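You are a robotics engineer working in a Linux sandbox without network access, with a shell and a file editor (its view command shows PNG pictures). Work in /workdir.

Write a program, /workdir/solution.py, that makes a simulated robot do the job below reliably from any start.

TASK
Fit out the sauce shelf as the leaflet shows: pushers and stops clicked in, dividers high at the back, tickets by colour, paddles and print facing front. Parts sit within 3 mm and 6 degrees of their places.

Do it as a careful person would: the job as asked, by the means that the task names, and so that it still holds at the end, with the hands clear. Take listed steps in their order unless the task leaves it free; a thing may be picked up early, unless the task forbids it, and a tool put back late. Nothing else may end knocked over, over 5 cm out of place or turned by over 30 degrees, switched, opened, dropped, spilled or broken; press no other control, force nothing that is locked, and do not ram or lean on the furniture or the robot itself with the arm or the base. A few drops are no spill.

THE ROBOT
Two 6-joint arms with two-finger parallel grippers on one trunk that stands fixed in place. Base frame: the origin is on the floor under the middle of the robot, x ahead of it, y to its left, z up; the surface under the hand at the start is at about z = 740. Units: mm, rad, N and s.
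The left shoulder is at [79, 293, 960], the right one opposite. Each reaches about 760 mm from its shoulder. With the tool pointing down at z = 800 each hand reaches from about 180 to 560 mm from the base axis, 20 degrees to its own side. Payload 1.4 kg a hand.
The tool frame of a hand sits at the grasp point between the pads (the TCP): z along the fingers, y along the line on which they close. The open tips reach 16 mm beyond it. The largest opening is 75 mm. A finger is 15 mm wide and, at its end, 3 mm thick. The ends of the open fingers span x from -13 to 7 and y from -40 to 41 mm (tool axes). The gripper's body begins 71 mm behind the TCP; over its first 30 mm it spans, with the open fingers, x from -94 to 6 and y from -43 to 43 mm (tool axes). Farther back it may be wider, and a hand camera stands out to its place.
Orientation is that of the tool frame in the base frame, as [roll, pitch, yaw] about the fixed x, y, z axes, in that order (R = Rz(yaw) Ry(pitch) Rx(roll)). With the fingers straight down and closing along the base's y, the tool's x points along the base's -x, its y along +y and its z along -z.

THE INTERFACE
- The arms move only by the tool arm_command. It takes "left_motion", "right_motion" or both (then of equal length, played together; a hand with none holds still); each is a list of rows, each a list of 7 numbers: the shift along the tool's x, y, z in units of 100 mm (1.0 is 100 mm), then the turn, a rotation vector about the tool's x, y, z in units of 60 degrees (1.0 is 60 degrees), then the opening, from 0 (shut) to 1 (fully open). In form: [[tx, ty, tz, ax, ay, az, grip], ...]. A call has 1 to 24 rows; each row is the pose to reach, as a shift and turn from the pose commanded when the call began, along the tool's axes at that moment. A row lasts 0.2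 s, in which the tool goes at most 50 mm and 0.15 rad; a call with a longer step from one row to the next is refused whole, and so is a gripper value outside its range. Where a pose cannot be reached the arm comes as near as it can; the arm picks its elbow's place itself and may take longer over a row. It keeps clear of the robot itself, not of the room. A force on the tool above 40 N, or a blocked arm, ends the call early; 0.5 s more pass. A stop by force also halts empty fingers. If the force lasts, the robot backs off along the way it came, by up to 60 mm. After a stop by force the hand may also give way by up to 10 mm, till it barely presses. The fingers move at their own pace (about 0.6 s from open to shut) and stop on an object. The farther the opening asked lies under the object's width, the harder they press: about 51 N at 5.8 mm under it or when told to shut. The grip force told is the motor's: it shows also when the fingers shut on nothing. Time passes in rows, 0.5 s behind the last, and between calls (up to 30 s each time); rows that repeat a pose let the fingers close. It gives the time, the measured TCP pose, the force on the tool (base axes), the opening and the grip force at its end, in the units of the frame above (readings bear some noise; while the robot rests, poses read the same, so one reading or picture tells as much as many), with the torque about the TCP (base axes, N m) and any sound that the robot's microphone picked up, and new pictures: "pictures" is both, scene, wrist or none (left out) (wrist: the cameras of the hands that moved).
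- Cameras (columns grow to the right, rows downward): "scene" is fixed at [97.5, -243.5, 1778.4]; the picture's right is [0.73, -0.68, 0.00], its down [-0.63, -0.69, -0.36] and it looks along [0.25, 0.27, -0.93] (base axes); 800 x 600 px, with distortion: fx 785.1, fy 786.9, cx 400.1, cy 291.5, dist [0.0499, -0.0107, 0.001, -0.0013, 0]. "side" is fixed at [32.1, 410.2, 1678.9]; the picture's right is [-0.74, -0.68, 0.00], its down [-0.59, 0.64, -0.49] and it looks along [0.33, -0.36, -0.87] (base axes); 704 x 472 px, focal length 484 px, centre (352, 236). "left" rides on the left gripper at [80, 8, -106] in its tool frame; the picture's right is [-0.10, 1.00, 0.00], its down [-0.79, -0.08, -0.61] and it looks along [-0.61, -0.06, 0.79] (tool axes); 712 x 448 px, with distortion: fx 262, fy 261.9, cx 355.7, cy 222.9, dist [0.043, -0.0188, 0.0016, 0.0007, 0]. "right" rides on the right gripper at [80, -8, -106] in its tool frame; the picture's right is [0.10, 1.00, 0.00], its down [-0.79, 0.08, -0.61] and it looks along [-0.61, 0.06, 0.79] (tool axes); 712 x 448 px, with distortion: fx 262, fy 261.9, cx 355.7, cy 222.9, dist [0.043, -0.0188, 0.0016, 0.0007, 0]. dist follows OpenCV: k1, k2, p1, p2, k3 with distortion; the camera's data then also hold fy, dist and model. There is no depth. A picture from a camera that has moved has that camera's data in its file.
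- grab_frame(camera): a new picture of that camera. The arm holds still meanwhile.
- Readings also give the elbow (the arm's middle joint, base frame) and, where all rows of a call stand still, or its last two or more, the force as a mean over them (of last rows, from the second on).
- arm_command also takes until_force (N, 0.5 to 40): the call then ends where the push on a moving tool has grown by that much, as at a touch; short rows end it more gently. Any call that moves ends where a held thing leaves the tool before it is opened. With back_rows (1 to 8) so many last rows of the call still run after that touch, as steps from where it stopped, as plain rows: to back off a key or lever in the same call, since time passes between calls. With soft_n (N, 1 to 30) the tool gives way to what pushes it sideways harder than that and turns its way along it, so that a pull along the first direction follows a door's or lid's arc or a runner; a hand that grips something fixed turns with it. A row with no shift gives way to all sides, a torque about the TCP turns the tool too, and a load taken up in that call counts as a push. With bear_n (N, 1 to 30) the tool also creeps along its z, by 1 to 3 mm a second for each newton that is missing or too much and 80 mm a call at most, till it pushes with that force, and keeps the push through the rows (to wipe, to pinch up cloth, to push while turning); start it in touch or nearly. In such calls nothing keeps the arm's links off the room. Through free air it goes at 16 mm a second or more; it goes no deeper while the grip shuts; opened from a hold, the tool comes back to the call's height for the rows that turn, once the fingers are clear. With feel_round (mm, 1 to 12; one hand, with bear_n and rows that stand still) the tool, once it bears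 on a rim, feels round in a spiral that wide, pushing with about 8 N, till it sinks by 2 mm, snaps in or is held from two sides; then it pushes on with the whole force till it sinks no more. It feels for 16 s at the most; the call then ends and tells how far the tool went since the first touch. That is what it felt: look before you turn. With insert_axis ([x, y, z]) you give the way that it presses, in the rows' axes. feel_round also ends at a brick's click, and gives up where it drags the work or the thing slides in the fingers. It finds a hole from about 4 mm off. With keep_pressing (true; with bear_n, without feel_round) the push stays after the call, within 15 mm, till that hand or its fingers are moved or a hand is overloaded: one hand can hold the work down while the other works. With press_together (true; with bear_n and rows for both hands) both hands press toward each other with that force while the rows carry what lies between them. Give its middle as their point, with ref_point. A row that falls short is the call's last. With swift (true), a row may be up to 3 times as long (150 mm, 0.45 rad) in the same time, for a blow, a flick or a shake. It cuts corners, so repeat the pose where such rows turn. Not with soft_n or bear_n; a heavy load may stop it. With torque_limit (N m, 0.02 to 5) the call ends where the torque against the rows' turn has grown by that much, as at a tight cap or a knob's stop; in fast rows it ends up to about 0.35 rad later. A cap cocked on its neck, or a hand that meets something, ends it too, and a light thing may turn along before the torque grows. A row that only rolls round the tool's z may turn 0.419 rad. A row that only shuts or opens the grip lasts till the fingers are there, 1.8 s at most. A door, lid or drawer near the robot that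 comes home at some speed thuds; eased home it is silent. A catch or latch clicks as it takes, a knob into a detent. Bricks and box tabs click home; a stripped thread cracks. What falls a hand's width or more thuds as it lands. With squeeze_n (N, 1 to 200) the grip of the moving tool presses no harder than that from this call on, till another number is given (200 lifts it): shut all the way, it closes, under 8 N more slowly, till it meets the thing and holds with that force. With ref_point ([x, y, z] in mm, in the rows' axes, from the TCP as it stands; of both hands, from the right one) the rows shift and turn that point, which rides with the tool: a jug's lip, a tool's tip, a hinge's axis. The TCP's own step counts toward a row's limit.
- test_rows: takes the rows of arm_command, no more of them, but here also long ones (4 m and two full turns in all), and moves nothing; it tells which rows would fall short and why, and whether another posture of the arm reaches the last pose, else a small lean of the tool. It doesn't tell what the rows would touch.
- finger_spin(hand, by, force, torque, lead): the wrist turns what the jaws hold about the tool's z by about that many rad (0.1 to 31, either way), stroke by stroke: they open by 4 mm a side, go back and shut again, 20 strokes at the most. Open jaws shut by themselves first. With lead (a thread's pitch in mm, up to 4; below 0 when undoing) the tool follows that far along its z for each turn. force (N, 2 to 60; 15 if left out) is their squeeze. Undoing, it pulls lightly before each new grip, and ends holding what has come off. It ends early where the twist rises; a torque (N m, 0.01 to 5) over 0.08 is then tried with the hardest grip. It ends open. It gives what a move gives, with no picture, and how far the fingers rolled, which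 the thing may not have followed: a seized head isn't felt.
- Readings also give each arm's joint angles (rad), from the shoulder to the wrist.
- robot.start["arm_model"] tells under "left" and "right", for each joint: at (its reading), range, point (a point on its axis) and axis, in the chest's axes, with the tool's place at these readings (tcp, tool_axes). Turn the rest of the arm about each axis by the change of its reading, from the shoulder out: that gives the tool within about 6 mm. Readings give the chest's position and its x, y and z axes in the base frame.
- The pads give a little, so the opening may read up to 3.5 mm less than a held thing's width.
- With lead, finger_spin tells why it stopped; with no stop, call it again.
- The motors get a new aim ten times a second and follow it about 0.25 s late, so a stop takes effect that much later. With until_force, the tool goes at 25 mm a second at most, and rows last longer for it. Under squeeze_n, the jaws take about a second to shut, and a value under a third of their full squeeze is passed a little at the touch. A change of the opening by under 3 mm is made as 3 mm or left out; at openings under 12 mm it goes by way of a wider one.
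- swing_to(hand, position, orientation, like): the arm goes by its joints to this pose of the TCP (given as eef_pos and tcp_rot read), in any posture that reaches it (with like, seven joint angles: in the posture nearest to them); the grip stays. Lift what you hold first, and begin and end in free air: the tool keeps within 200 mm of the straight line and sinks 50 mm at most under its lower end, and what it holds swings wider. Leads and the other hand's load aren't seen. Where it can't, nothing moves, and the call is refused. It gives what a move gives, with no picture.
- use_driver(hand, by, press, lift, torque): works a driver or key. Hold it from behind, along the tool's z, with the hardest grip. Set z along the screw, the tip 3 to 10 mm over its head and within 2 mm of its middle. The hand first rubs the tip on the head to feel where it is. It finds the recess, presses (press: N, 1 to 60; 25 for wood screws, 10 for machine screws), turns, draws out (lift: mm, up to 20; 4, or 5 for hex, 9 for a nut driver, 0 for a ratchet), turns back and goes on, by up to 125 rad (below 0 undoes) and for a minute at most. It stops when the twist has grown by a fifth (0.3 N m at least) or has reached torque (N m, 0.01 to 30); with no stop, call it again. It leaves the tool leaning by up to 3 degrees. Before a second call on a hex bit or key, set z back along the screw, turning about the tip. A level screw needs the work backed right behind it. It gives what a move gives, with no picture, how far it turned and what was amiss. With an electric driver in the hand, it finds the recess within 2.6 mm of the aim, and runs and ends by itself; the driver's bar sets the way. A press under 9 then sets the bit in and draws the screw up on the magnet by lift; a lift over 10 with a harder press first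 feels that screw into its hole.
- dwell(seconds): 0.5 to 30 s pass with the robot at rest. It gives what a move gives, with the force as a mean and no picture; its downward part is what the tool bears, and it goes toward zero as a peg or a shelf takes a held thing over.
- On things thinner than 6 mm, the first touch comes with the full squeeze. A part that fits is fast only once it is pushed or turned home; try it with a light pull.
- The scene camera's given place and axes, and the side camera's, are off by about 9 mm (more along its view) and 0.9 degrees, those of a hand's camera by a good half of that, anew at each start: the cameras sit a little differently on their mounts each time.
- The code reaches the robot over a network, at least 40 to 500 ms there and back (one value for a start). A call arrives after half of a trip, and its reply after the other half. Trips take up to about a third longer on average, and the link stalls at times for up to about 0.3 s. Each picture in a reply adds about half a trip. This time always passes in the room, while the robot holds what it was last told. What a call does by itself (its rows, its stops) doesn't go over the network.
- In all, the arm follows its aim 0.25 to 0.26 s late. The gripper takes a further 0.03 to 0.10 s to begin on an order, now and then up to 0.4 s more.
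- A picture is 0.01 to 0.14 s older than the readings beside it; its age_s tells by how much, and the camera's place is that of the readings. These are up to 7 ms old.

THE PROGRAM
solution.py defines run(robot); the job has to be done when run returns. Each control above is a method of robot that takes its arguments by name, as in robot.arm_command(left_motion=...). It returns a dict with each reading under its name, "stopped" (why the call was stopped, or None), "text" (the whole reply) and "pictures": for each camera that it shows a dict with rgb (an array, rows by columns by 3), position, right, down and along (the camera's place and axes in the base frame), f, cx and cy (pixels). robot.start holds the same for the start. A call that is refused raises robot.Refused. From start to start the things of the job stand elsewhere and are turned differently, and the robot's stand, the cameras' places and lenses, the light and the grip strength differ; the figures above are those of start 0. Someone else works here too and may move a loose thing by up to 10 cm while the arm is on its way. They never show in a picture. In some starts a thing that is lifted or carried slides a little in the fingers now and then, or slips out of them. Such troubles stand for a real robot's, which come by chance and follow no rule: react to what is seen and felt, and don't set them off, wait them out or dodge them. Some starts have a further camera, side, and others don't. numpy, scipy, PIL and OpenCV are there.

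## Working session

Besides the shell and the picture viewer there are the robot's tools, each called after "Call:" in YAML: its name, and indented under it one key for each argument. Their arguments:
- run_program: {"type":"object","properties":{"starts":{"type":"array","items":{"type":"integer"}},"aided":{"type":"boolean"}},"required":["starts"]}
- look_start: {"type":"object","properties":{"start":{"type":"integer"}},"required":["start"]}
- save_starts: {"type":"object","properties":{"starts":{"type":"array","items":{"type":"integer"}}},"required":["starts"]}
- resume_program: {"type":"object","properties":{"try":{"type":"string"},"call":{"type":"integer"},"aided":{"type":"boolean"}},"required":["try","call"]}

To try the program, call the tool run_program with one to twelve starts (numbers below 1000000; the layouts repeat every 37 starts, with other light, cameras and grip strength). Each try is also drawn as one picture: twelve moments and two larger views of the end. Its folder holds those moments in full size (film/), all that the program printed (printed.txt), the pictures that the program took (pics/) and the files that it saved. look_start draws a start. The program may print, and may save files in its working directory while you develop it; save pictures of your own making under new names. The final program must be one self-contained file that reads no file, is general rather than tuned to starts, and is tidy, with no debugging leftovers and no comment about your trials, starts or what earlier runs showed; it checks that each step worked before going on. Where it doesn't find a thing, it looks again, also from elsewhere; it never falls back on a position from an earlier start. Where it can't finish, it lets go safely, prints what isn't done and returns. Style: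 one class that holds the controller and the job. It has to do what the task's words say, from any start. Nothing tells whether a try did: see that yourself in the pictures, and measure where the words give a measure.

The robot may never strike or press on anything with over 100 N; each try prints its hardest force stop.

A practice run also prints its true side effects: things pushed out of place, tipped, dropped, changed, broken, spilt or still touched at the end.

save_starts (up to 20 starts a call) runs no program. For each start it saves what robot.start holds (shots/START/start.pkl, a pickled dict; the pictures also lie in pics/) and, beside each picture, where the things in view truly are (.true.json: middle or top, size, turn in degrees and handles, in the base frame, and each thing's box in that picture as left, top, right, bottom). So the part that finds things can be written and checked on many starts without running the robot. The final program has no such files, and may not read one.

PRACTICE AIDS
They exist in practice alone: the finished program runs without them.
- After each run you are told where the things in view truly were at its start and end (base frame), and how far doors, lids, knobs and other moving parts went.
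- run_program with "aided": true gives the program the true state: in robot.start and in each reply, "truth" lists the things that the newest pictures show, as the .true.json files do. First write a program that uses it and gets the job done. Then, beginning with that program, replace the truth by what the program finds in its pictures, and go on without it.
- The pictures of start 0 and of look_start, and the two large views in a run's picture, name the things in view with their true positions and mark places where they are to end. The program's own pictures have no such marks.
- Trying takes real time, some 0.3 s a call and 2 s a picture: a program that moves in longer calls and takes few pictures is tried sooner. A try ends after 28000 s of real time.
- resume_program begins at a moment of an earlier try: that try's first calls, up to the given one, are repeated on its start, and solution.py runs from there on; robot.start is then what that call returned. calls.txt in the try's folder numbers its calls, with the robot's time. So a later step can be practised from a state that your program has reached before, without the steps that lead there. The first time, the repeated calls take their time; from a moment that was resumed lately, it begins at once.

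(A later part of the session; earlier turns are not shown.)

```bash
cd /workdir && cat src/a_geometry.py src/b_shapes.py
```

```text
"""Fits out the sauce shelf in the leaflet's order: pushers, stops, dividers, tickets, header.

One Kalman filter holds the errors of both arms, the cameras' mounts and the pose of every thing.
Each picture refines it by fitting the things' outlines to the edges seen.  Lengths are in mm.
"""
import functools
import itertools
from types import SimpleNamespace as Record

import cv2
import numpy as np
from numpy.linalg import inv, norm
from scipy.spatial import ConvexHull
from scipy.spatial.transform import Rotation


# ---------------------------------------------------------------- poses

def pose(x=0., y=0., z=0., yaw=0., pitch=0., roll=0.):
    """A 4x4 pose from a place and angles in degrees."""
    T = np.eye(4)
    T[:3, :3] = Rotation.from_euler("xyz", [roll, pitch, yaw], degrees=True).as_matrix()
    T[:3, 3] = x, y, z
    return T


def tool_pose(x, y, z, yaw=0., pitch=0.):
    """A hand that points down and, by pitch, ahead; its camera is behind it."""
    return pose(x, y, z, yaw, 180 - pitch)


def step_pose(step):
    """The pose that a small step (a shift and a rotation vector, made together) leads to."""
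    turn = np.array(step[3:], float)
    T = np.eye(4)
    T[:3, :3] = cv2.Rodrigues(turn)[0]
    T[:3, 3] = cv2.Rodrigues(turn / 2)[0] @ step[:3]
    return T


def pose_step(T):
    turn = Rotation.from_matrix(T[:3, :3]).as_rotvec()
    return np.r_[T[:3, 3] @ cv2.Rodrigues(turn / 2)[0], turn]


def adjoint(T):
    """Turns a small step in the frame T into the same step in T's parent frame."""
    A = np.zeros((6, 6))
    A[:3, :3] = A[3:, 3:] = T[:3, :3]
    A[:3, 3:] = np.cross(T[:3, 3], T[:3, :3].T).T
    return A


def carry(T, points):
    return np.asarray(points, float) @ T[:3, :3].T + T[:3, 3]


def unit(v):
    return v / (norm(v, axis=-1, keepdims=True) + 1e-9)


def spread(x, y, z, roll, pitch, yaw):
    """The covariance of a pose from its deviations in mm and degrees."""
    return np.diag(np.r_[x, y, z, np.radians([roll, pitch, yaw])] ** 2)


def seen_from(T, cov):
    """A covariance of steps in a frame, as one of steps in the frame T that lies in it."""
    return adjoint(inv(T)) @ cov @ adjoint(inv(T)).T


def on_table(T, shift, turn):
    """The covariance of the pose T of a thing that may have slid and turned on a level surface."""
    return seen_from(pose(*-T[:3, 3]) @ T, spread(shift, shift, .05, .02, .02, turn))


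def in_hand(T, shift, turn):
    """The covariance of the pose T of a thing that may have slid and turned between the pads."""
    return seen_from(T, spread(shift, .1, shift, .1, turn, .1))


# ---------------------------------------------------------------- arm kinematics

STIFFNESS = np.array([80., 80., 80., 10., 10., 10.])       # of the joints' servos, N m / rad
FRICTION = np.array([4.5, 15., 11., 10., 6., 6.]) / 1000   # how far a joint trails its aim, rad
TRAIL = np.array([2.5, 14., 8., 6., 6., 5.]) / 1000
LINK_MASSES = (0., 1.4, .9, .45, .4, .7)                   # kg
JOINT_AXES = np.eye(3)[[2, 1, 1, 1, 0, 2]]


def arm_chain(model, chest):
    """Link lengths and joint ranges of an arm, with all angles zero when it points straight up."""
    moving = [i for i, axis in enumerate(model["axis"]) if norm(axis) > .5]
    points, axes, at, ranges = (np.array(model[key])[moving] for key in ("point", "axis", "at", "range"))
    tool = pose(*np.add(model["tcp"], chest))
    tool[:3, :3] = Rotation.from_matrix(np.transpose(model["tool_axes"])).as_matrix()
    points = points + chest
    wrist = points[5] + axes[5] * ((points[4] - points[5]) @ axes[5])
    links = np.zeros((6, 3))
    links[0, 0] = norm((points[1] - points[0])[:2])
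    links[1:4, 2] = norm(np.diff([*points[1:4], wrist], axis=0), axis=1)
    links[5] = (tool[:3, 3] - wrist) @ tool[:3, :3]
    chain = Record(origin=np.r_[points[0, :2], points[1, 2]], links=links)
    q = joint_angles(chain, tool)
    sense = np.sign((forward(chain, q)[1][3:].T * axes).sum(1))
    chain.low, chain.high = np.sort(q[:, None] + sense[:, None] * (ranges - at[:, None])).T
    chain.low[2] = max(chain.low[2], .1)
    return chain


def forward(chain, q):
    """The tool's pose, the joints' twists (6x6) and the torques that gravity puts on the joints."""
    T, origins, axes = pose(*chain.origin), [chain.origin], []
    for axis, angle, link in zip(JOINT_AXES, q, chain.links):
        axes.append(T[:3, :3] @ axis)
        T[:3, :3] = T[:3, :3] @ cv2.Rodrigues(axis * angle)[0]
        T[:3, 3] += T[:3, :3] @ link
        origins.append(T[:3, 3].copy())
    origins = np.array(origins)
    twists = np.c_[np.cross(origins[:6], axes), axes].T
    weights = np.outer(LINK_MASSES, [0, 0, -9.81e-3])
    loads = np.c_[weights, np.cross((origins[:6] + origins[1:]) / 2, weights)]
    return T, twists, np.tril(loads @ twists).sum(0)


def joint_angles(chain, T):
    """The joint angles, elbow up, for one tool pose or many; out of reach the elbow comes out straight."""
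    R = T[..., :3, :3]
    x, y, z = np.moveaxis(T[..., :3, 3] - R @ chain.links[5] - chain.origin, -1, 0)
    upper, fore, last = chain.links[1:4, 2]
    swing = np.arctan2(y, x)
    cos, sin = np.cos(swing)[..., None], np.sin(swing)[..., None]
    ahead, aside, up = cos * R[..., 0, :] + sin * R[..., 1, :], cos * R[..., 1, :] - sin * R[..., 0, :], R[..., 2, :]
    lean = np.arctan2(ahead[..., 2], up[..., 2]) % (2 * np.pi)
    hinge = np.cos(lean)[..., None] * ahead - np.sin(lean)[..., None] * up
    out, rise = np.hypot(x, y) - chain.links[0, 0] - last * np.sin(lean), z - last * np.cos(lean)
    elbow = np.arccos(np.clip((out ** 2 + rise ** 2 - upper ** 2 - fore ** 2) / (2 * upper * fore), -1, 1))
    shoulder = np.arctan2(out, rise) - np.arctan2(fore * np.sin(elbow), upper + fore * np.cos(elbow))
    return np.stack([swing, shoulder, elbow, lean - shoulder - elbow, -np.arcsin(np.clip(aside[..., 2], -1, 1)),
                     np.arctan2(-hinge[..., 1], hinge[..., 0])], -1)


# ---------------------------------------------------------------- shapes

TABLE_Z = 740.
COLOURS = dict(table=(80, 110, 95), white=(225, 220, 205), wood=(205, 165, 105), clear=(200, 200, 215),
               black=(40, 42, 50), steel=(150, 155, 170), slot=(70, 60, 45), blue=(30, 60, 140),
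               red=(200, 45, 45), green=(50, 150, 60), yellow=(215, 185, 30), shade=(120, 90, 60))
LANES = dict(yellow=-88, green=0, red=88)
DIVIDER_ROWS = (-132, -44, 44, 132)
HEADER_PLACE = pose(101, 0, 10)
SHELF_REACH, LONGEST_DRAW, MOST_MISHAPS = 468., 95., 4
FULL_GAP, GRASP_PLAY, RELEASE_PLAY = 75., 13., 8.


def solid(corners, colour, radius=0., spacing=2.5):
    """A convex body: its bounding planes, and points along its edges, which may be rounded."""
    corners = np.array(corners, float)
    hull = ConvexHull(corners)
    planes = np.unique(hull.equations.round(6), axis=0)
    touches = np.abs(corners @ planes[:, :3].T + planes[:, 3]) < 1e-3
    edges = []
    for a, b in itertools.combinations(range(len(corners)), 2):
        faces, along = planes[touches[a] & touches[b], :3], corners[b] - corners[a]
        length = norm(along) - 2 * max(radius, .7)
        if len(faces) == 2 and length > 0:
            count = int(length / spacing) + 1
            points = corners[a] + along / 2 + np.outer((np.arange(count) + .5) / count - .5, unit(along) * length)
            edges.append(np.c_[points, np.tile([*unit(along), *faces.ravel(), radius], (count, 1))])
    return Record(corners=corners, planes=planes, edges=edges, colour=np.array(COLOURS[colour], float),
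                  volume=hull.volume, centre=corners.mean(0), size=norm(corners - corners.mean(0), axis=1).max())


def box(xs, ys, zs, colour, radius=0., spacing=2.5):
    return solid(list(itertools.product(xs, ys, zs)), colour, radius, spacing)


def span(middle, width):
    return middle - width / 2, middle + width / 2


def shape(traced, untraced=()):
    """Joins solids to a shape; only the edges of the traced ones are sought in pictures."""
    edges = [(number, edge) for number, body in enumerate(traced) for edge in body.edges]
    table = np.vstack([np.c_[edge, np.tile([number, line], (len(edge), 1))]
                       for line, (number, edge) in enumerate(edges)])
    solids = [*traced, *untraced]
    middle = np.average([body.centre for body in solids], 0, [body.volume for body in solids])
    return Record(solids=solids, middle=middle, corners=np.vstack([body.corners for body in solids]), points=table[:, :3],
                  along=table[:, 3:6], faces=table[:, 6:12].reshape(-1, 2, 3), radius=table[:, 12:13],
                  owner=table[:, 13].astype(int), line=table[:, 14].astype(int))


def shelf_shape():
    """Like every part's frame, the shelf's has x toward the back, y to the left and its origin at the foot."""
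    solids = [box((-115, 115), (-150, 150), (2, 10), "white", 1.2, 5),
              box((-115, -70), (-150, 150), (6, 22), "white", 0, 4),
              box((78, 115), (-150, 150), (6, 22), "white", 0, 4)]
    slots = [(x, y, 20.8, 5.8) for x in (-93, 93) for y in DIVIDER_ROWS] + [(101, y, 10.8, 10.8) for y in (-88, 88)]
    studs = []
    for colour, y in LANES.items():
        solids.append(box((-70, 78), span(y, 40.2), (10, 14), colour, 1.1, 4))
        studs.append(box(span(48, 14), span(y, 14), (12, 24), "steel", 1.5))
        slots += [(-79, y, 5.8, 60.8), (-106, y, 5.8, 56.8)]
    return shape(solids + [box(span(x, a), span(y, b), (22, 22.02), "slot") for x, y, a, b in slots], studs)


def rack_shape(length, width):
    sides = span(0, length), span(0, width)
    return shape([box(*sides, (11.8, 12), "wood", 0, 4)], [box(*sides, (0, 11.8), "shade")])


def pusher_shape():
    coil = [(-1 + 12 * np.cos(a), y, 29 + 12 * np.sin(a)) for a in np.arange(10) * np.pi / 5 for y in (-11, 11)]
    return shape([box((-22, -17), (-26, 26), (0, 58), "black", 2, 1.5),
                  box((-19, 17), (-17, 17), (0, 16), "black", .3, 1.5),
                  box((-19, 12), (12, 17), (13, 44), "black", 2, 1.5),
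                  box((-19, 12), (-17, -12), (13, 44), "black", 2, 1.5)], [solid(coil, "steel")])


def plate_shape(width, height, colour):
    return shape([box((-2.5, 2.5), span(0, width), (0, height), colour, .7, 1.5)])


def divider_shape():
    profile = ((-104, 11), (104, 11), (104, 68), (53, 68), (-104, 40))
    return shape([solid([(x, y, z) for x, z in profile for y in (-2.5, 2.5)], "clear", 1)]
                 + [box(span(x, 20), (-2.5, 2.5), (0, 13), "clear", .7, 1) for x in (-93, 93)])


def header_shape():
    return shape([box((-5, 5), (-100, 100), (82, 118), "blue", 1.5)]
                 + [box((-5, 5), span(y, 10), (0, 85), "blue", 1.5) for y in (-88, 88)])


@functools.lru_cache(maxsize=None)
def hand_shape(gap, sense):
    """The gripper in its tool frame: two fingers, each with a root and a toothed bar, and the body."""
    sections = ((14.5, -9.2, 0, 2.8), (-8, -27.6, .7, 5.8), (-49.5, -60.2, 2, 21.9))     # z, back, inner, outer
    fingers = [solid([(x, side * (gap / 2 + y), z) for z, back, *ys in piece for x in (back, 6.5) for y in ys],
                     "black", 0, 1.5) for side in (-1, 1) for piece in (sections[:2], sections[1:])]
    rest = [box((-94, 6), (-43, 43), (-200, -71), "black")]
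    for side, xs in ((sense, (-25, -10)), (-sense, (-78, -63))):
        rest += [box((-78, 0), side * np.add(gap / 2, (2, 25)), (-72, -49), "black"),
                 box(xs, side * np.add(gap / 2, (-42, 2)), (-72, -56), "black")]
    return shape(fingers, rest)


CAMERA = shape([box((-18, 22), (-22, 22), (-25, 15), "black", 0, 10)])


def ahead_of_robot(points):
    """How far points stay ahead of the robot's mounting plate and, above it, of the arms' bases."""
    return (points[:, 0] - np.interp(points[:, 2], (860, 875), (160, 140))).min()


def stances(form, step):
    """The poses in which a shape lies firmly on the plane z = 0, turned in steps of so many degrees."""
    poses = []
    for plane in np.unique(ConvexHull(form.corners).equations.round(6), axis=0):
        T = pose(pitch=np.degrees(np.arcsin(plane[0])), roll=np.degrees(np.arctan2(-plane[1], -plane[2])))
        corners = carry(T, form.corners - form.middle)
        height = -corners[:, 2].min()
        if -ConvexHull(corners[corners[:, 2] < .01 - height, :2]).equations[:, 2].max() > .3 * height:
            poses += [pose(z=height, yaw=yaw) @ T @ pose(*-form.middle) for yaw in range(0, 360, step)]
    return poses


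def entry(body, eye, rays, grow=0.):
    """Where the rays (eye + t * ray) enter a solid: t, or infinity for those that miss it."""
    room = -(body.planes[:, :3] @ eye + body.planes[:, 3] - grow)
    rate = rays @ body.planes[:, :3].T + 1e-12
    t = room / rate
    near, far = np.where(rate < 0, t, 0).max(1), np.where(rate > 0, t, np.inf).min(1)
    return np.where((near < far) & (far > 0), near, np.inf)


def cast(placed, eye, rays):
    """Depth and colour along rays through (shape, pose, growth) triples; the table lies behind them."""
    depth, colour = np.full(len(rays), np.inf), np.tile(np.array(COLOURS["table"], float), (len(rays), 1))
    for form, T, grow in placed:
        start, local = carry(inv(T), eye), rays @ T[:3, :3]
        heading = unit(local)
        for body in form.solids:
            to = body.centre - start
            near = np.flatnonzero(to @ to - (heading @ to) ** 2 < (body.size + 2 * abs(grow)) ** 2)
            if len(near):
                t = entry(body, start, local[near], grow)
                first = t < depth[near]
                depth[near[first]], colour[near[first]] = t[first], body.colour
    return depth, colour


def distance(form, points):
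    """About how far the nearest of the points lies outside a shape."""
    return min((points @ body.planes[:, :3].T + body.planes[:, 3]).max(1).min() for body in form.solids)


# ---------------------------------------------------------------- pictures

def project(view, points):
    """Pixels of points that are given in the camera's frame."""
    xy = points[..., :2] / np.maximum(points[..., 2:], 1e-3)
    r2 = np.minimum((xy ** 2).sum(-1, keepdims=True), 3.2)
    k1, k2, p1, p2 = view.dist[:4]
    bent = xy * (1 + k1 * r2 + k2 * r2 ** 2 + 2 * np.clip(xy, -2, 2) @ [[p2], [p1]]) + r2 * [p2, p1]
    return np.clip(bent * view.focal + view.centre, -9999, 9999)


def in_frame(view, pixels):
    return ((pixels > 4) & (pixels < np.array(view.image.shape[1::-1]) - 5)).all(-1)


def sample(image, pixels):
    return cv2.remap(image, pixels.astype(np.float32), None, cv2.INTER_LINEAR, borderMode=cv2.BORDER_REPLICATE)


def trace(view, rim, T):
    """An outline's pixels and outward normals, and how a step of its pose moves it along them."""
    pixels = project(view, carry(T, rim.points))
    slope = np.stack([project(view, carry(T, rim.points + .01 * e)) - pixels for e in np.eye(3)], 2) / .01
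    normals = unit(np.einsum("nij,nj->ni", slope, rim.along)) @ [[0, 1], [-1, 0]]
    normals *= np.sign(np.einsum("ni,nij,nj->n", normals, slope, rim.outward))[:, None]
    rate = np.einsum("ni,nij->nj", normals, slope)
    return pixels, normals, np.c_[rate, np.cross(rim.points, rate)]


def seek_edges(view, rim, pixels, normals, reach):
    """Offset and strength of the expected change of colour along each normal."""
    steps = np.arange(-reach - 1.5, reach + 1.51, .5)
    lines = pixels[:, None] + normals[:, None] * steps[:, None]
    aside = (normals @ [[0, 1], [-1, 0]])[:, None]
    profile = np.einsum("nsc,nc->ns", sum(sample(view.image, lines + k * aside) for k in (-1, 0, 1)) / 3, rim.contrast)
    fall, steps = (profile[:, :-4] - profile[:, 4:]) / 2, steps[3:-3]
    fall[rim.faint] = np.maximum(fall, -.6 * fall)[rim.faint]
    peaks = np.where((fall[:, 1:-1] >= fall[:, :-2]) & (fall[:, 1:-1] > fall[:, 2:]), fall[:, 1:-1], 0).clip(0)
    rows, best = np.arange(len(pixels)), (np.sqrt(peaks) * np.exp(-.5 * (steps / reach) ** 2)).argmax(1)
    a, b, c = (fall[rows, best + k] for k in range(3))
    return steps[best] + np.clip((a - c) / np.minimum(a - 2 * b + c, -1e-6), -1, 1) / 4, peaks[rows, best]


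def likeness(ground, model, mask):
    """The correlation of a masked model with a picture at every shift; hue counts more than brightness."""
    ground, model = (image - .65 * image.mean(2, keepdims=True) for image in (ground, model))
    mask = mask / mask.sum()
    model = model - np.tensordot(mask, model, 2)

    def mean(image, weights):
        return cv2.matchTemplate(np.ascontiguousarray(image), weights, cv2.TM_CCORR)

    variance = mean((ground ** 2).sum(2), mask) - sum(mean(ground[..., c], mask) ** 2 for c in range(3))
    power = np.tensordot(mask, model ** 2, 2).sum()
    return mean(ground, model * mask[..., None]) / np.sqrt((variance.clip(0) + .15 * power) * power)


def distinct(matches, thing, shift, turn):
    """Drops each (score, pose) that lies within shift and turn of a better one."""
    kept = []
    for score, T in matches:
        if all(norm(carry(T - U, thing.shape.middle)) > shift or norm(pose_step(inv(U) @ T)[3:]) > turn
               for _, U in kept):
            kept.append((score, T))
        if len(kept) == 8:
            break
    return kept


# ---------------------------------------------------------------- how the parts are held and seated

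def grasps(*holds):
    """Tool poses in a part's frame, all round each hold: (place of the pads, yaw of the hand, width, cost)."""
    return [Record(T=tool_pose(*place, yaw + turn, pitch) @ pose(3, 0, -3), width=width, cost=cost)
            for place, yaw, width, cost in holds for turn in (0, 180) for pitch in np.arange(-135, 136, 7.5)]


KINDS = dict(
    pusher=Record(depth=10, clicks=True, feet=[(0, -15, 0), (0, 15, 0)], wiggle=.7,
                  grasps=grasps(((4, 0, 36), 0, 34, 0), ((-19.5, 0, 48), 0, 52, 1))),
    stop=Record(depth=12, clicks=True, feet=[(0, -30, 0), (0, 30, 0)], wiggle=.7,
                grasps=grasps(((0, 0, 42), 0, 60, 0))),
    ticket=Record(depth=12, clicks=False, feet=[(0, -28, 0), (0, 28, 0)], wiggle=.7,
                  grasps=grasps(((-2, 0, 33), 0, 56, 0))),
    divider=Record(depth=11, clicks=False, feet=[(-93, 0, 0), (93, 0, 0)], wiggle=1.1,
                   grasps=grasps(((10, 0, 50), 0, 5, 0), ((38, 0, 57), 0, 5, .3), ((-35, 0, 42), 0, 5, .6))),
    header=Record(depth=12, clicks=False, feet=[(0, -88, 0), (0, 88, 0)], wiggle=1.1,
                  grasps=grasps(*(((0, y, 108), 90, 10, abs(y) / 50) for y in range(-75, 76, 25)))))
```

```bash
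cd /workdir && cat src/c_filter.py src/d_vision.py
```

```text
class ShelfFitter:
    """The controller and the job."""

    def __init__(self, robot):
        self.robot, self.reading = robot, robot.start
        self.cov = np.zeros((0, 0))
        self.frames, self.fitted, self.snaps, self.drawn = [], [], 0, 0.
        self.table = self.move = None
        self.random = np.random.default_rng(0)
        self.left, self.right = self.arms = [self.new_arm("left", 1), self.new_arm("right", -1)]
        self.cameras = {name: self.new_frame(name, T=self.camera_pose(picture), cov=spread(10, 10, 15, 1, 1, 1))
                        for name, picture in robot.start["pictures"].items() if name in ("scene", "side")}
        self.shelf = self.new_frame("shelf", shelf_shape())
        self.small_rack = self.new_frame("rack", rack_shape(156.8, 184.8))
        self.long_rack = self.new_frame("rack", rack_shape(230.4, 210.4))
        self.pushers = [self.new_frame("pusher", pusher_shape()) for _ in LANES]
        self.stops = [self.new_part("stop", plate_shape(60, 52, "clear"), self.small_rack, pose(x, 48))
                      for x in (-60, 0, 60)]
        self.tickets = [self.new_part("ticket", plate_shape(56, 36, colour), self.small_rack, pose(x, -48))
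                        for x, colour in ((0, "red"), (60, "green"), (-60, "yellow"))]
        self.dividers = [self.new_part("divider", divider_shape(), self.long_rack, pose(0, y, 1))
                         for y in (-84, -42, 0, 42)]
        self.header = self.new_part("header", header_shape(), self.long_rack, pose(0, 88, yaw=90))
        self.holders = [self.shelf, self.small_rack, self.long_rack]
        self.parts = [*self.pushers, *self.stops, *self.dividers, *self.tickets, self.header]

    # ------------------------------------------------------------ the filter

    def new_states(self, cov):
        first = len(self.cov)
        self.cov = np.pad(self.cov, (0, len(cov)))
        self.cov[first:, first:] = cov
        return slice(first, len(self.cov))

    def new_frame(self, name, form=None, parent=None, T=None, cov=np.zeros((6, 6))):
        """Something with an uncertain pose T in its parent's frame; T is None until it has been found."""
        self.frames.append(Record(states=self.new_states(cov), name=name, shape=form, parent=parent, T=T, arm=None,
                                  doubted=False))
        return self.frames[-1]

    def new_part(self, name, form, rack, T):
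        return self.new_frame(name, form, rack, T, spread(.4, .4, .2, 1, 1, .5))

    def new_arm(self, side, sense):
        """An arm's joints are each off by an offset, a flex under load, some play and a rest that drifts."""
        arm = Record(side=side, sense=sense, load=None, aim_known=True, calibrated=False,
                     gap=self.reading[side + "_finger_gap"],
                     chain=arm_chain(self.reading["arm_model"][side], self.reading["chest position"]),
                     errors=np.zeros((4, 6)), bias=np.zeros(6), drift=np.array([1.2, 1.2, 1.2, 2.5, 2.5, 3]) / 1000)
        arm.errors[1:3] = np.array([[1, 1, 1, 12, 12, 12], [2, .5, .5, 1, 2, 2]]) / 1000
        deviations = np.r_[20, 20, 20, 60, 60, 60, .5, .5, .5, 6, 6, 6, 1, 1, 1, 2, 2, 2, arm.drift * 1000] / 1000
        arm.states = self.new_states(np.diag(deviations ** 2))
        arm.q = arm.aim = joint_angles(arm.chain, self.read_pose(arm))
        arm.base = self.new_frame("base", T=pose(*arm.chain.origin), cov=spread(8, 8, 8, .8, .8, .8))
        arm.hand = self.new_frame("hand", hand_shape(arm.gap, sense), arm.base, np.eye(4))
        arm.hand.arm = arm
        mount = inv(self.read_pose(arm)) @ self.camera_pose(self.reading["pictures"][side])
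        arm.camera = self.new_frame(side, None, arm.hand, mount, spread(4, 4, 6, .5, .5, .5))
        return arm

    def read_pose(self, arm):
        roll, pitch, yaw = np.degrees(self.reading[arm.side + "_tcp_rot"])
        return pose(*self.reading[arm.side + "_eef_pos"], yaw, pitch, roll)

    @staticmethod
    def camera_pose(picture):
        T = pose(*picture["position"])
        T[:3, :3] = Rotation.from_matrix(np.transpose([picture[k] for k in ("right", "down", "along")])).as_matrix()
        return T

    @staticmethod
    def causes(arm, q, lead):
        """What each of a joint's four errors is multiplied by, at q with the aim ahead of it by lead."""
        torque = forward(arm.chain, q)[2] - STIFFNESS * lead
        return np.array([np.ones(6), torque, np.clip(torque / STIFFNESS / FRICTION, -1, 1), np.ones(6)])

    def linearise(self, frame):
        """A frame's pose in the room, and the step that an error of each state would give it."""
        if frame is None:
            return np.eye(4), np.zeros((6, len(self.cov)))
        T, slope = self.linearise(frame.parent)
        if frame.arm:
            arm = frame.arm
            causes = self.causes(arm, arm.q, arm.aim - arm.bias - arm.q)
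            tool, twists, _ = forward(arm.chain, arm.q + (causes * arm.errors).sum(0))
            T = T @ pose(*-arm.chain.origin)
            slope[:, arm.states] = np.tile(adjoint(T) @ twists, 4) * causes.ravel()
            T = T @ tool
        T = T @ frame.T
        slope[:, frame.states] = adjoint(T)
        return T, slope

    def relation(self, frame, other):
        """A frame's pose in another's, and its slope by the states, as steps in the frame itself."""
        (T, slope), (U, other_slope) = self.linearise(frame), self.linearise(other)
        return inv(U) @ T, adjoint(inv(T)) @ (slope - other_slope)

    def where(self, frame, other=None):
        if other is None and not frame.arm:
            return self.where(frame.parent) @ frame.T if frame.parent else frame.T
        return self.relation(frame, other)[0]

    def correct(self, slope, weight, pull, noise):
        """Takes in a measured step, given by its information matrix and vector and by further noise."""
        gain = self.cov @ slope.T @ inv(np.eye(6) + weight @ (slope @ self.cov @ slope.T + noise))
        change = gain @ pull
        self.cov -= gain @ weight @ slope @ self.cov
        self.cov = (self.cov + self.cov.T) / 2
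        for arm in self.arms:
            arm.errors += change[arm.states].reshape(4, 6)
        for frame in self.frames:
            if frame.T is not None:
                frame.T = frame.T @ step_pose(change[frame.states])

    def loosen(self, frame, cov):
        self.cov[frame.states, frame.states] += cov

    def put(self, frame, parent, T, cov=np.zeros((6, 6))):
        """Forgets what was known of a frame and sets it anew."""
        frame.parent, frame.T = parent, T
        self.cov[frame.states] = self.cov[:, frame.states] = 0
        self.loosen(frame, cov)

    def hand_to(self, frame, parent, cov):
        """From now on the frame rides on another parent."""
        frame.T, slope = self.relation(frame, parent)
        frame.parent = parent
        change = np.eye(len(self.cov))
        change[frame.states] = slope
        self.cov = change @ self.cov @ change.T
        self.loosen(frame, cov)

    def take_reading(self, reading):
        self.reading = reading
        self.snaps += "snap" in str(reading.get("heard"))
        for arm in self.arms:
            q = joint_angles(arm.chain, self.read_pose(arm))
            keep = np.exp(-np.abs(q - arm.q) / .3 - norm(q - arm.q) / 1.5 - .01)
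            rest = np.arange(arm.states.stop - 6, arm.states.stop)
            self.cov[rest] *= keep[:, None]
            self.cov[:, rest] *= keep
            self.cov[rest, rest] += (1 - keep ** 2) * arm.drift ** 2
            arm.errors[3] *= keep
            arm.q = q

    def known(self, frame):
        return frame is None or frame.T is not None and self.known(frame.parent)

    def things(self):
        return [frame for frame in self.frames if frame.shape and not frame.arm and self.known(frame)]

    # ------------------------------------------------------------ seeing

    def snap(self, camera):
        """A new picture, with its lens."""
        reading = self.robot.grab_frame(camera=camera.name)
        for arm in self.arms:
            arm.hand.shape = hand_shape(self.reading[arm.side + "_finger_gap"], arm.sense)
        return self.view_of(camera, reading["pictures"][camera.name])

    def view_of(self, camera, picture):
        return Record(camera=camera, T=self.where(camera),
                      hands=[(arm.hand.shape, self.where(arm.hand, camera)) for arm in self.arms],
                      image=cv2.GaussianBlur(picture["rgb"].astype(np.float32), (0, 0), .6),
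                      focal=(picture["f"], picture.get("fy", picture["f"])), centre=(picture["cx"], picture["cy"]),
                      dist=picture.get("dist", np.zeros(5)))

    def scenery(self, view, thing):
        """All other things, in the camera's frame."""
        return [hand for hand in view.hands if not thing.arm] + [
            (other.shape, inv(view.T) @ self.where(other)) for other in self.things() if other is not thing]

    @staticmethod
    def outline(view, form, T, scenery):
        """The points of a shape's outline that the camera should see against another colour."""
        eye = inv(T)[:3, 3]
        rays = unit(form.points - eye)
        facing = np.einsum("nfi,ni->nf", form.faces, rays)
        on = np.flatnonzero((facing.prod(1) < 0) & in_frame(view, project(view, carry(T, form.points))))
        faces, radius = form.faces[on], form.radius[on]
        outward = unit(np.cross(form.along[on], rays[on]))
        outward *= np.sign((outward * faces.sum(1)).sum(1, keepdims=True))
        points = form.points[on] + radius * (outward - faces.sum(1) / (1 + faces.prod(1).sum(1, keepdims=True)))
        pixel = norm(points - eye, axis=1, keepdims=True) / view.focal[0]
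        depth, _ = cast([(form, T, -.15)] + [(*other, 1.5) for other in scenery], np.zeros(3),
                        carry(T, form.points[on]))
        _, behind = cast([(form, T, 0)] + [(*other, 0) for other in scenery], np.zeros(3),
                         carry(T, form.points[on] + 2 * pixel * outward))
        own = np.array([body.colour for body in form.solids])[form.owner[on]]
        faint = norm(own - behind, axis=1) < 45
        contrast = unit(np.where(faint[:, None], 1, own - behind))
        seen = (depth >= 1) & (~faint | (own == COLOURS["clear"]).all(1))
        return Record(points=points[seen], along=form.along[on][seen], outward=outward[seen],
                      faces=faces[seen], owner=form.owner[on][seen],  # DEV
                      line=form.line[on][seen], contrast=contrast[seen], faint=faint[seen])

    def guesses(self, view, rim, T, cov, blur):
        """A few steps, within cov, that bring the outline near to edges of the picture."""
        some = self.random.permutation(len(rim.points))[:160]
        points, normals = rim.points[some], trace(view, rim, T)[1][some]
        pixels = project(view, carry(T, points))
        slope = np.array([project(view, carry(T @ step_pose(1e-4 * e), points)) - pixels for e in np.eye(6)]) / 1e-4
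        root, kept, scale = np.linalg.cholesky(cov), np.zeros((1, 6)), 1.2
        for _ in range(4):
            width = np.clip(blur * scale / 4, 1, 6)
            image = cv2.GaussianBlur(view.image, (0, 0), width * .7)
            draws = np.vstack([kept, kept[self.random.integers(len(kept), size=1200)]
                               + scale * self.random.normal(size=(1200, 6))])
            moved = pixels + np.tensordot(draws @ root.T, slope, 1)
            fall = ((sample(image, moved - width * normals) - sample(image, moved + width * normals))
                    * rim.contrast[some]).sum(2)
            score = np.tanh(np.where(rim.faint[some], np.abs(fall), fall) / 30).mean(1) - .003 * (draws ** 2).sum(1)
            kept, scale = draws[np.argsort(-score)[:25]], scale * .45
        return kept[[0, 4, 12]] @ root.T

    def refine(self, view, form, T, cov, scenery, step, reaches):
        """Fits the outline to the edges by least squares, starting from the pose T moved by step."""
        fit = Record(step=step, share=0., count=0)
        for turn, reach in enumerate(reaches):
            if turn % 2 == 0:
                fit.rim = self.outline(view, form, T @ step_pose(fit.step), scenery)
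            if len(fit.rim.points) < 15:
                return Record(step=step, share=0., count=0)
            pixels, normals, rate = trace(view, fit.rim, T @ step_pose(fit.step))
            offset, strength = seek_edges(view, fit.rim, pixels, normals, reach)
            wanted, miss = offset + rate @ fit.step, offset
            for width in (reach, reach / 2, reach / 3, reach / 3):
                trust = np.clip(strength / 8 - .2, 0, 1) / (1 + (miss / width) ** 2) ** 2
                shared = .2 ** 2 + (.12 * norm(rate[:, :3], axis=1)) ** 2       # the error common to an edge
                weights = trust / (.4 ** 2 + np.bincount(fit.rim.line, trust)[fit.rim.line] * shared / 2)
                fit.weight, fit.pull = rate.T * weights @ rate, rate.T * weights @ wanted
                fit.step = np.linalg.solve(inv(cov) + fit.weight, fit.pull)
                miss = wanted - rate @ fit.step
            fit.good = (np.abs(miss) < 1.1) & (strength > 3)
            fit.share, fit.count = fit.good.mean(), len(miss)
        return fit

    def observe(self, view, thing, least=.55, noise=spread(.1, .1, .1, .06, .06, .06)):
        """Measures a thing near where it is expected: True if it is there, False if not, None if it is hidden."""
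        T, slope = self.relation(thing, view.camera)
        cov, scenery = slope @ self.cov @ slope.T + noise, self.scenery(view, thing)
        rim = self.outline(view, thing.shape, T, scenery)
        if len(rim.points) < 25:
            return None
        rate = trace(view, rim, T)[2]
        blur = np.sqrt(np.median(((rate @ cov) * rate).sum(1)))
        steps = self.guesses(view, rim, T, cov, blur) if blur > 2 else [np.zeros(6)]
        fit = max((self.refine(view, thing.shape, T, cov, scenery, step, (6, 4, 3, 2.5)) for step in steps),
                  key=lambda fit: fit.share)
        found = bool(fit.share >= least and fit.step @ inv(cov) @ fit.step < 60)
        self.note("fit", view, thing, T, cov, fit, found, blur)  # DEV
        if found:
            self.correct(slope, fit.weight, fit.pull, noise)
            view.T = self.where(view.camera)
            view.hands = [(arm.hand.shape, self.where(arm.hand, view.camera)) for arm in self.arms]
        return found

    def matches(self, view, placed, stances, centre, reach, grain, count=1):
        """Where on the table, within reach of centre, the picture looks like the shapes: (score, pose) pairs."""
        eye, foot = view.T[:3, 3], pose(*centre, TABLE_Z)
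        corners = np.vstack([carry(foot @ stance @ T, form.corners) for stance in stances for form, T in placed])
        level = corners[:, 2].mean()
        shadows = eye + (corners - eye) * (level - eye[2]) / (corners[:, 2:] - eye[2])
        half, shifts = int(np.abs(shadows[:, :2] - centre).max() / grain) + 6, int(reach / grain)

        def grid(n):
            xy = np.moveaxis(np.mgrid[-n:n + 1, -n:n + 1], 0, 2) * grain + centre
            return np.dstack([xy, np.full(xy.shape[:2], level)])

        rays = carry(inv(view.T), grid(half + shifts))
        pixels = project(view, rays)
        seen = in_frame(view, pixels)
        seen[seen] = cast([(*hand, 4) for hand in view.hands], np.zeros(3), rays[seen])[0] > 1
        if not seen.any():
            return []
        ground = np.log(sample(view.image, pixels) + 25)
        ground[~seen] = np.median(ground[seen], axis=0)
        found = []
        for stance in stances:
            depth, colour = cast([(form, foot @ stance @ T, 0) for form, T in placed], eye,
                                 grid(half).reshape(-1, 3) - eye)
            mask = cv2.dilate(np.isfinite(depth).reshape(2 * half + 1, -1).astype(np.float32), np.ones((9, 9)))
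            model = cv2.GaussianBlur(np.log(colour + 25).reshape(*mask.shape, 3).astype(np.float32), (0, 0), .8)
            score = likeness(ground, model, mask)
            for _ in range(count):
                row, column = np.unravel_index(score.argmax(), score.shape)
                found.append((score[row, column], pose((row - shifts) * grain, (column - shifts) * grain) @ foot @ stance))
                cv2.circle(score, (int(column), int(row)), int(40 / grain), -1, -1)
        return found

    def search(self, views, thing, centre, reach):
        """Seeks a thing of unknown pose on the table, within reach of centre; all the views have to agree."""
        self.put(thing, None, None)
        placed = [(thing.shape, np.eye(4))] + [(part.shape, part.T) for part in self.parts if part.parent is thing]
        if thing.name in ("shelf", "rack"):
            grain, rough = 3, [pose(yaw=yaw) for yaw in (-14, 0, 14)]
            fine = [pose(yaw=yaw) for yaw in range(-20, 21, 5)]
        else:
            grain, rough, fine = 2, stances(thing.shape, 120), stances(thing.shape, 15)

        def ranked(*how):
            return sorted((match for view in views for match in self.matches(view, placed, *how)), key=lambda m: -m[0])

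        others = [(other.shape, inv(self.where(other))) for other in self.things()]
        free = [(score, T) for score, T in ranked(rough, np.array(centre), reach, 4, 6)
                if all(distance(form, carry(U @ T, [thing.shape.middle])) > 12 for form, U in others)]
        best = 0, None
        for _, guess in distinct(free, thing, 35, 4)[:5]:
            for score, T in distinct(ranked(fine, carry(guess, thing.shape.middle)[:2], 24, grain), thing, 35, .35):
                share = self.agreement(views, thing, T) if score > .4 else 0
                self.note("try", thing, T, score, share)  # DEV
                if share > .7 and share + score / 2 > best[0]:
                    best = share + score / 2, T
            if best[0] > 1.15:
                break
        if best[0]:
            self.put(thing, None, best[1], on_table(best[1], 5, 7))
        return bool(best[0])

    def agreement(self, views, thing, T):
        """The share of a thing's outline that the views show, if it stands at about T."""
        cov = on_table(T, 4, 6) + spread(2, 2, 2, .5, .5, .5)
        fits = [self.refine(view, thing.shape, inv(view.T) @ T, cov, self.scenery(view, thing), np.zeros(6),
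                            (8, 5, 3, 2.5)) for view in views]
        shares = [fit.share for fit in fits if fit.count > 60]
        return np.mean(shares) if len(shares) >= min(2, len(views)) else 0.

    def measure(self, view, thing):
        """Observes a thing; if it isn't just where it is expected, allows for its having slid."""
        held = thing.parent is not None and thing.parent.arm is not None
        if held:
            self.loosen(thing, in_hand(thing.T, .5, 1))
        found, cov = self.observe(view, thing, .7), self.cov.copy()
        if found is False:
            self.loosen(thing, in_hand(thing.T, 4, 10) if held else on_table(thing.T, 6, 5))
            found = self.observe(view, thing, .7, spread(1, 1, 1, .3, .3, .3))
            if not found:
                self.cov = cov
                found = self.observe(view, thing)
        return found

    def look(self, arm, *things):
        """Takes a picture from the hand, gets its bearings from what stands around, and measures the things."""
        view = self.snap(arm.camera)
        for holder in sorted(filter(self.known, self.holders), key=lambda holder: norm((holder.T - view.T)[:3, 3])):
            if holder not in things:
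                self.observe(view, holder, .7)
        view.missing = [thing for thing in things if self.measure(view, thing) is False]
        return view
```

```bash
cd /workdir && cat src/e_motion.py src/f_plan.py src/g_handle.py
```

```text
    # ------------------------------------------------------------ moving

    def play(self, arm, aims):
        """Runs the arm through joint aims, a row each."""
        poses, last = [forward(arm.chain, arm.aim)[0]], arm.aim
        for aim in aims:
            step = inv(poses[-1]) @ forward(arm.chain, aim)[0]
            rows = int(max(norm(step[:3, 3]) / 42, norm(pose_step(step)[3:]) / .135)) + 1
            poses += [forward(arm.chain, q)[0] for q in np.linspace(last, aim, rows + 1)[1:]]
            last = aim
        arm.aim = last
        for first in range(0, len(poses) - 1, 24):
            steps = [inv(poses[first]) @ T for T in poses[first + 1:first + 25]]
            rows = [[*T[:3, 3] / 100, *pose_step(T)[3:] / np.radians(60), arm.gap / FULL_GAP] for T in steps]
            self.take_reading(self.robot.arm_command(**{arm.side + "_motion": np.array(rows).tolist()}))
            if self.reading["stopped"] or "out of reach" in self.reading["text"]:
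                self.note("stopped", [l for l in self.reading["text"].split("\n") if not l.startswith(("left_", "right_", "chest"))], aims[-1])  # DEV
                arm.aim, arm.aim_known = arm.q + arm.bias, False
                raise RuntimeError(f"the {arm.side} arm stopped short ({self.reading['stopped'] or 'out of reach'})")

    def regain_aim(self, arm):
        """Rows count from the last aim, which a stop leaves unknown; an absolute order sets it again."""
        place, turn, angles = (self.reading[arm.side + key] for key in ("_eef_pos", "_tcp_rot", "_joint angles"))
        aim = arm.q
        self.take_reading(self.robot.swing_to(hand=arm.side, position=place, orientation=turn, like=angles))
        arm.aim, arm.bias, arm.aim_known = aim, np.zeros(6), True

    def angles_for(self, arm, T):
        """The joint readings at which the hand truly has the pose T."""
        q = joint_angles(arm.chain, pose(*arm.chain.origin) @ inv(arm.base.T) @ T)
        q = q - (self.causes(arm, q, 0) * arm.errors).sum(0)
        return np.clip(q, arm.chain.low + .06, arm.chain.high - .06)

    def follow(self, arm, path):
        """Moves through joint angles, aiming beyond them by what friction holds back, and learns how much that is."""
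        heading = np.tanh(np.diff([arm.q, *path], axis=0) / .0007)
        self.play(arm, path + arm.bias + TRAIL * heading)
        if norm((forward(arm.chain, path[-1])[0] - self.read_pose(arm))[:3, 3]) > 15:
            raise RuntimeError(f"something is in the {arm.side} hand's way")
        miss = np.clip(path[-1] - arm.q, -.015, .015) * np.abs(heading[-1])
        arm.bias = np.clip(arm.bias + .45 * miss, -.04, .04)

    def glide(self, arm, T, pace=25.):
        """Moves the hand along a straight line, by about pace mm a row."""
        start = self.where(arm.hand)
        turn, shift = pose_step(inv(start) @ T)[3:], T[:3, 3] - start[:3, 3]
        rows = int(max(norm(shift), 220 * norm(turn)) / pace) + 1
        self.follow(arm, np.array([
            self.angles_for(arm, pose(*shift * share) @ start @ step_pose(np.r_[0, 0, 0, turn * share]))
            for share in np.linspace(0, 1, rows + 1)[1:]]))

    def settle(self, arm, T, tolerance, pace, points=((0, 0, 0),)):
        """Glides to T and corrects until the points of the hand are within tolerance of their places."""
        for _ in range(4):
            self.glide(arm, T, pace)
            miss = carry(T - self.where(arm.hand), points)
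            self.note("settle", miss[0], (self.angles_for(arm, T) - arm.q) * 1000, arm.bias * 1000)  # DEV
            if norm(miss * (1, 1, .5), axis=1).max() < tolerance:
                break

    def raised(self, arm, T, height):
        """T, shifted so that the hand, its camera and its load are clear of the robot and by height over the table."""
        corners = [arm.hand.shape.corners, carry(pose(*arm.camera.T[:3, 3]), CAMERA.corners)]
        if arm.load:
            corners.append(carry(arm.load.T, arm.load.shape.corners))
        corners = carry(T, np.vstack(corners))
        return pose(max(0, -ahead_of_robot(corners)), 0, max(0, TABLE_Z + height - corners[:, 2].min())) @ T

    def travel(self, arm, T):
        """Goes up, across above everything, and down to T."""
        here = self.where(arm.hand)
        way = np.linspace(here[:2, 3], T[:2, 3], 8)
        corners = np.vstack([[*way[0], TABLE_Z + 58]] + [carry(self.where(thing), thing.shape.corners)
                                                         for thing in self.things() if thing is not arm.load])
        height = corners[norm(corners[:, None, :2] - way, axis=2).min(1) < 200, 2].max() - TABLE_Z + 24
        start, end = self.raised(arm, here, height), self.raised(arm, T, height)
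        if start[2, 3] > here[2, 3] + 5:
            self.glide(arm, start)
        goal = self.angles_for(arm, end)
        path = np.linspace(arm.q, goal, int(np.abs(goal - arm.q).max() / .08) + 2)[1:-1]
        self.follow(arm, np.array([*(self.angles_for(arm, self.raised(arm, self.hand_at(arm, q), height))
                                     for q in path), goal]))
        if end[2, 3] > T[2, 3] + 1:
            self.glide(arm, T)

    def hand_at(self, arm, q):
        """The hand's true pose at the joint readings q."""
        return arm.base.T @ pose(*-arm.chain.origin) @ forward(arm.chain, q + (self.causes(arm, q, 0) * arm.errors).sum(0))[0]

    def open_to(self, arm, gap):
        arm.gap = float(np.clip(gap, 0, FULL_GAP))
        self.play(arm, [arm.aim] * 2)

    def park(self, arm):
        spot = tool_pose(245, arm.sense * 500, TABLE_Z + 220, yaw=arm.sense * 30)
        if norm((self.where(arm.hand) - spot)[:3, 3]) > 60:
            self.travel(arm, spot)

    def engage(self, arm):
        """Gives an arm the room to work."""
        self.park(self.left if arm is self.right else self.right)

    def lean(self, arm, q, forces, points):
        """The aim at which the arm, held at q, pushes with forces at points of the room."""
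        wrench = np.c_[np.atleast_2d(forces), np.cross(np.atleast_2d(points), forces)].sum(0)
        return q + arm.bias + forward(arm.chain, q)[1].T @ wrench / 1000 / STIFFNESS

    # ------------------------------------------------------------ planning

    def posture_costs(self, arm, hands):
        """How awkward each hand pose is; infinite where the arm cannot take it, or not lift from it."""
        shift = pose(*arm.chain.origin) @ inv(arm.base.T)
        q = np.stack([joint_angles(arm.chain, shift @ pose(z=z) @ hands) for z in (0, 35)]) - arm.errors[0]
        margin = np.minimum(q - arm.chain.low - (0, 0, .12, 0, 0, 0), arm.chain.high - q).min((0, -1))
        pitch = np.degrees(np.arctan2(-hands[..., 2, 0], -hands[..., 2, 2]))
        usable = (margin > .1) & (-50 < pitch) & (pitch < 70) & (np.abs(hands[..., 2, 1]) < .3)
        return np.where(usable, ((pitch - 15) / 35) ** 2 + .15 / np.maximum(margin, .1), np.inf)

    def clearance(self, arm, part, place, grasp, play):
        """The room between the hand and everything else when it holds a part at a place, or opens by play."""
        hand = place @ grasp.T
        bodies = [(hand_shape(grasp.width + play, arm.sense), hand), (CAMERA, hand @ pose(*arm.camera.T[:3, 3]))]
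        others = [(thing.shape, self.where(thing)) for thing in self.things() if thing is not part]
        corners = np.vstack([carry(T, body.corners) for body, T in bodies])
        room = min(ahead_of_robot(corners), corners[:, 2].min() - TABLE_Z)
        for (body, T), (other, U) in [*itertools.product(bodies, [(part.shape, place), *others]),
                                      *itertools.product([(hand_shape(grasp.width, arm.sense), hand)], others)]:
            if room > 0 and norm((U - hand)[:2, 3]) < 330:
                room = min(room, distance(body, carry(inv(T) @ U, other.points[::2])),
                           distance(other, carry(inv(U) @ T, body.corners)))
        return room

    def rests(self, part):
        """Places where a part can be put down on its way: (holder, pose on it) pairs."""
        if part.name == "divider":
            places = [(self.shelf, pose(0, y, 11)) for y in DIVIDER_ROWS]
        elif part.name == "ticket":
            places = [(self.shelf, pose(-106, y, 10)) for y in LANES.values()]
        elif part.name == "pusher":
            spots = [(self.shelf, pose(-22, y, 14)) for y in LANES.values()]
            for x, y in itertools.product(range(200, 620, 45), range(-560, 560, 45)):
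                on = np.array([[x, y, TABLE_Z + 8]])
                if (self.table @ (x, y, 1)).max() < -15 and all(
                        distance(thing.shape, carry(inv(self.where(thing)), on)) > 50
                        for thing in self.things() if thing is not part):
                    spots.append((None, pose(x, y, TABLE_Z)))
            ways = [T for T in stances(part.shape, 30) if max(T[2, 0], T[2, 2]) > .99]
            return [(holder, spot @ way) for holder, spot in spots for way in ways]
        else:
            places = []
        return [(holder, T) for holder, T in places
                if all(norm((self.where(holder) @ T - self.where(thing))[:3, 3]) > 15 for thing in self.things())]

    def plan(self, part, goal):
        """The first move of the best way to bring a part to its goal on the shelf, with regrasps if need be."""
        places = [(None, self.where(part)), (self.shelf, goal), *self.rests(part)]
        poses = np.array([self.where(holder) @ T if holder else T for holder, T in places])
        holds = list(itertools.product(self.arms, KINDS[part.name].grasps))
        hands = poses[:, None] @ np.array([grasp.T for grasp in KINDS[part.name].grasps])
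        costs = np.hstack([self.posture_costs(arm, hands) for arm in self.arms]) + [grasp.cost for _, grasp in holds]
        detour = 4 + norm(poses[:, :2, 3] - poses[0, :2, 3], axis=1) / 400
        checked = set()
        while len(checked) < 1500:
            total, layers, best = np.r_[0, np.full(len(places) - 1, np.inf)], [], (np.inf, 0)
            for moves in range(1, 5):
                taken = total[:, None] + costs
                put = taken.min(0) + costs
                layers.append((taken.argmin(0), put.argmin(1)))
                total = put.min(1) + detour
                best = min(best, (total[1], moves))
                total[:2] = np.inf
            (cost, moves), place, steps = best, 1, []
            if cost == np.inf:
                break
            for sources, means in layers[moves - 1::-1]:
                steps += [(place, means[place]), (sources[means[place]], means[place])]
                place = steps[-1][0]
            if checked.issuperset(steps):
                place, hold = steps[-2]
                return Record(cost=cost, part=part, arm=holds[hold][0], grasp=holds[hold][1], holder=places[place][0],
                              T=places[place][1], final=moves == 1)
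            for place, hold in set(steps) - checked:
                arm, grasp = holds[hold]
                room = self.clearance(arm, part, poses[place], grasp, RELEASE_PLAY if place == 1 else GRASP_PLAY)
                costs[place, hold] += 2 / min(room, 6) - 1 / 3 if room > 2 else np.inf
                checked.add((place, hold))
        return None

    # ------------------------------------------------------------ handling

    def holds(self, arm):
        return abs(self.reading[arm.side + "_finger_gap"] - arm.grasp.width + 1) < 2.8

    def require(self, arm, *things):
        """Measures things from the hand; one that isn't there is marked to be sought."""
        for thing in self.look(arm, *things).missing:
            if thing is not arm.load:
                thing.doubted = True
                raise RuntimeError(f"the {thing.name} isn't where it was")
        if arm.load and not self.holds(arm):
            raise RuntimeError(f"the {arm.load.name} has left the hand")

    def take_over(self, arm, part):
        """The part now rides in the hand, whose pads have centred and squared it."""
        arm.load = part
        self.hand_to(part, arm.hand, seen_from(inv(arm.grasp.T), spread(.7, 3, .7, 4, 1, 4)))
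        weight = inv(seen_from(inv(arm.grasp.T), spread(99, .15, 99, .25, 99, .25)))
        self.correct(self.relation(part, arm.hand)[1], weight, weight @ pose_step(inv(arm.grasp.T @ part.T)), 0)

    def pick(self, arm, part, grasp):
        """Takes a part and lifts it clear."""
        self.engage(arm)
        arm.gap, arm.grasp = min(grasp.width + GRASP_PLAY, FULL_GAP), grasp
        self.travel(arm, self.raised(arm, pose(z=45) @ self.where(part) @ grasp.T, 72))
        self.require(arm, part)
        self.glide(arm, pose(z=28) @ self.where(part) @ grasp.T, 10)
        self.settle(arm, self.where(part) @ grasp.T, 1.5, 8)
        self.require(arm, part)
        self.note("grasp", part.name, pose_step(grasp.T @ self.where(part, arm.hand)) * [1, 1, 1, 57, 57, 57])  # DEV
        if norm((self.where(part) @ grasp.T - self.where(arm.hand))[:3, 3]) > 2:
            self.settle(arm, self.where(part) @ grasp.T, 1.5, 8)
        self.open_to(arm, 0)
        if not self.holds(arm):
            raise RuntimeError(f"the hand missed the {part.name}")
        self.take_over(arm, part)
        self.glide(arm, pose(z=22) @ self.where(arm.hand), 6)
        self.glide(arm, pose(z=30) @ self.where(arm.hand))
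        self.require(arm, part)
        self.note("held", part.name, pose_step(grasp.T @ part.T) * [1, 1, 1, 57, 57, 57], self.reading[arm.side + "_finger_gap"])  # DEV

    def relax(self, arm):
        self.play(arm, np.linspace(arm.aim, arm.q + arm.bias, 4)[1:])

    def let_go(self, arm, holder, T, cov):
        """Opens the hand on a part that rests at T on its holder, and draws it up."""
        self.relax(arm)
        self.open_to(arm, arm.grasp.width + RELEASE_PLAY)
        self.put(arm.load, holder, T, cov)
        arm.load = None
        self.glide(arm, pose(z=40) @ self.where(arm.hand), 10)

    def feet(self, arm, holder, T):
        """Where the feet of the held part belong, and by how much they are off."""
        feet = KINDS[arm.load.name].feet
        wanted = carry(self.where(holder) @ T, feet)
        return wanted, carry(self.where(arm.load), feet) - wanted

    def over(self, arm, holder, T, height):
        """The hand pose that has the held part by height over its place."""
        return pose(z=height) @ (self.where(holder) @ T if holder else T) @ inv(arm.load.T)

    def wiggle(self, arm, holder, T, down, push, size):
        """Pushes each foot down and sideways while the sideways push circles once."""
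        wanted, miss = self.feet(arm, holder, T)
        q = self.angles_for(arm, self.over(arm, holder, T, miss[:, 2].mean()))
        angles = self.random.uniform(0, 2 * np.pi, 2) + np.pi / 2 * np.outer(range(4), (1, self.random.choice((-1, 1))))
        circles = size * np.dstack([np.cos(angles), np.sin(angles)])
        share = .5 + np.clip((miss[:, 2] - miss[:, 2].mean()) / 3, -.5, .5)
        self.play(arm, [self.lean(arm, q, np.c_[push + circle, -down * share], wanted) for circle in [*circles, 0]])
        miss = self.feet(arm, holder, T)[1]
        self.note("wiggle", down, miss.ravel(), push.ravel(), self.reading[arm.side + "_contact_force"], self.reading.get("heard"))  # DEV
        return miss

    def seat(self, arm, holder, T):
        """Feels the held part into its place, pushes it home and lets go."""
        part, kind = arm.load, KINDS[arm.load.name]
        snaps = self.snaps
        self.travel(arm, self.over(arm, holder, T, kind.depth + 14))
        for _ in range(6):
            self.require(arm, holder, part)
            self.settle(arm, self.over(arm, holder, T, kind.depth + 3), 1.5, 6, carry(part.T, kind.feet))
            self.glide(arm, self.over(arm, holder, T, kind.depth - 2.5), 3)
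            push, miss = np.zeros((2, 2)), self.feet(arm, holder, T)[1]
            self.note("above", miss.ravel())  # DEV
            for _ in range(7):
                inside = miss[:, 2].max() < kind.depth - 3
                miss = self.wiggle(arm, holder, T, 7 if inside else 4, push, kind.wiggle)
                push = np.clip(push - .1 * np.clip(miss[:, :2], -2, 2), -1, 1)
                if miss[:, 2].max() < 4:
                    break
            self.loosen(holder, on_table(holder.T, .7, .2))
            if miss[:, 2].max() < 4:
                for force in (14, 22, 30, 36) if kind.clicks else (8,):
                    if self.snaps == snaps:
                        self.wiggle(arm, holder, T, force, 0 * push, kind.wiggle)
                if not kind.clicks or self.snaps > snaps:
                    return self.let_go(arm, holder, T, spread(.5, .5, 1.5, 1.5, 1.5, 1))
            self.relax(arm)
            self.glide(arm, self.over(arm, holder, T, kind.depth + 8), 6)
        raise RuntimeError(f"the {part.name} doesn't go in")

    def set_down(self, arm, holder, T):
        """Stands the held part on a level surface and lets go."""
        part = arm.load
        self.travel(arm, self.over(arm, holder, T, 18))
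        self.require(arm, part)
        self.settle(arm, self.over(arm, holder, T, 3), 2, 6)
        self.play(arm, [self.lean(arm, self.angles_for(arm, self.over(arm, holder, T, -1)), (0, 0, -force),
                                  carry(self.where(part), part.shape.middle)) for force in (2, 3, 4)])
        self.let_go(arm, holder, T, on_table(T, 2.5, 3))

    def back_off(self, arm):
        """After a mishap: lets go of what isn't properly held, and rises into free air."""
        if arm.load and not self.holds(arm):
            self.put(arm.load, None, self.where(arm.load))
            arm.load.doubted, arm.load = True, None
        arm.bias = np.zeros(6)
        self.relax(arm)
        if not arm.load:
            self.open_to(arm, max(arm.gap, self.reading[arm.side + "_finger_gap"] + 5))
        self.glide(arm, pose(z=10) @ self.raised(arm, self.where(arm.hand), 90), 10)
        if not arm.aim_known:
            self.regain_aim(arm)
```

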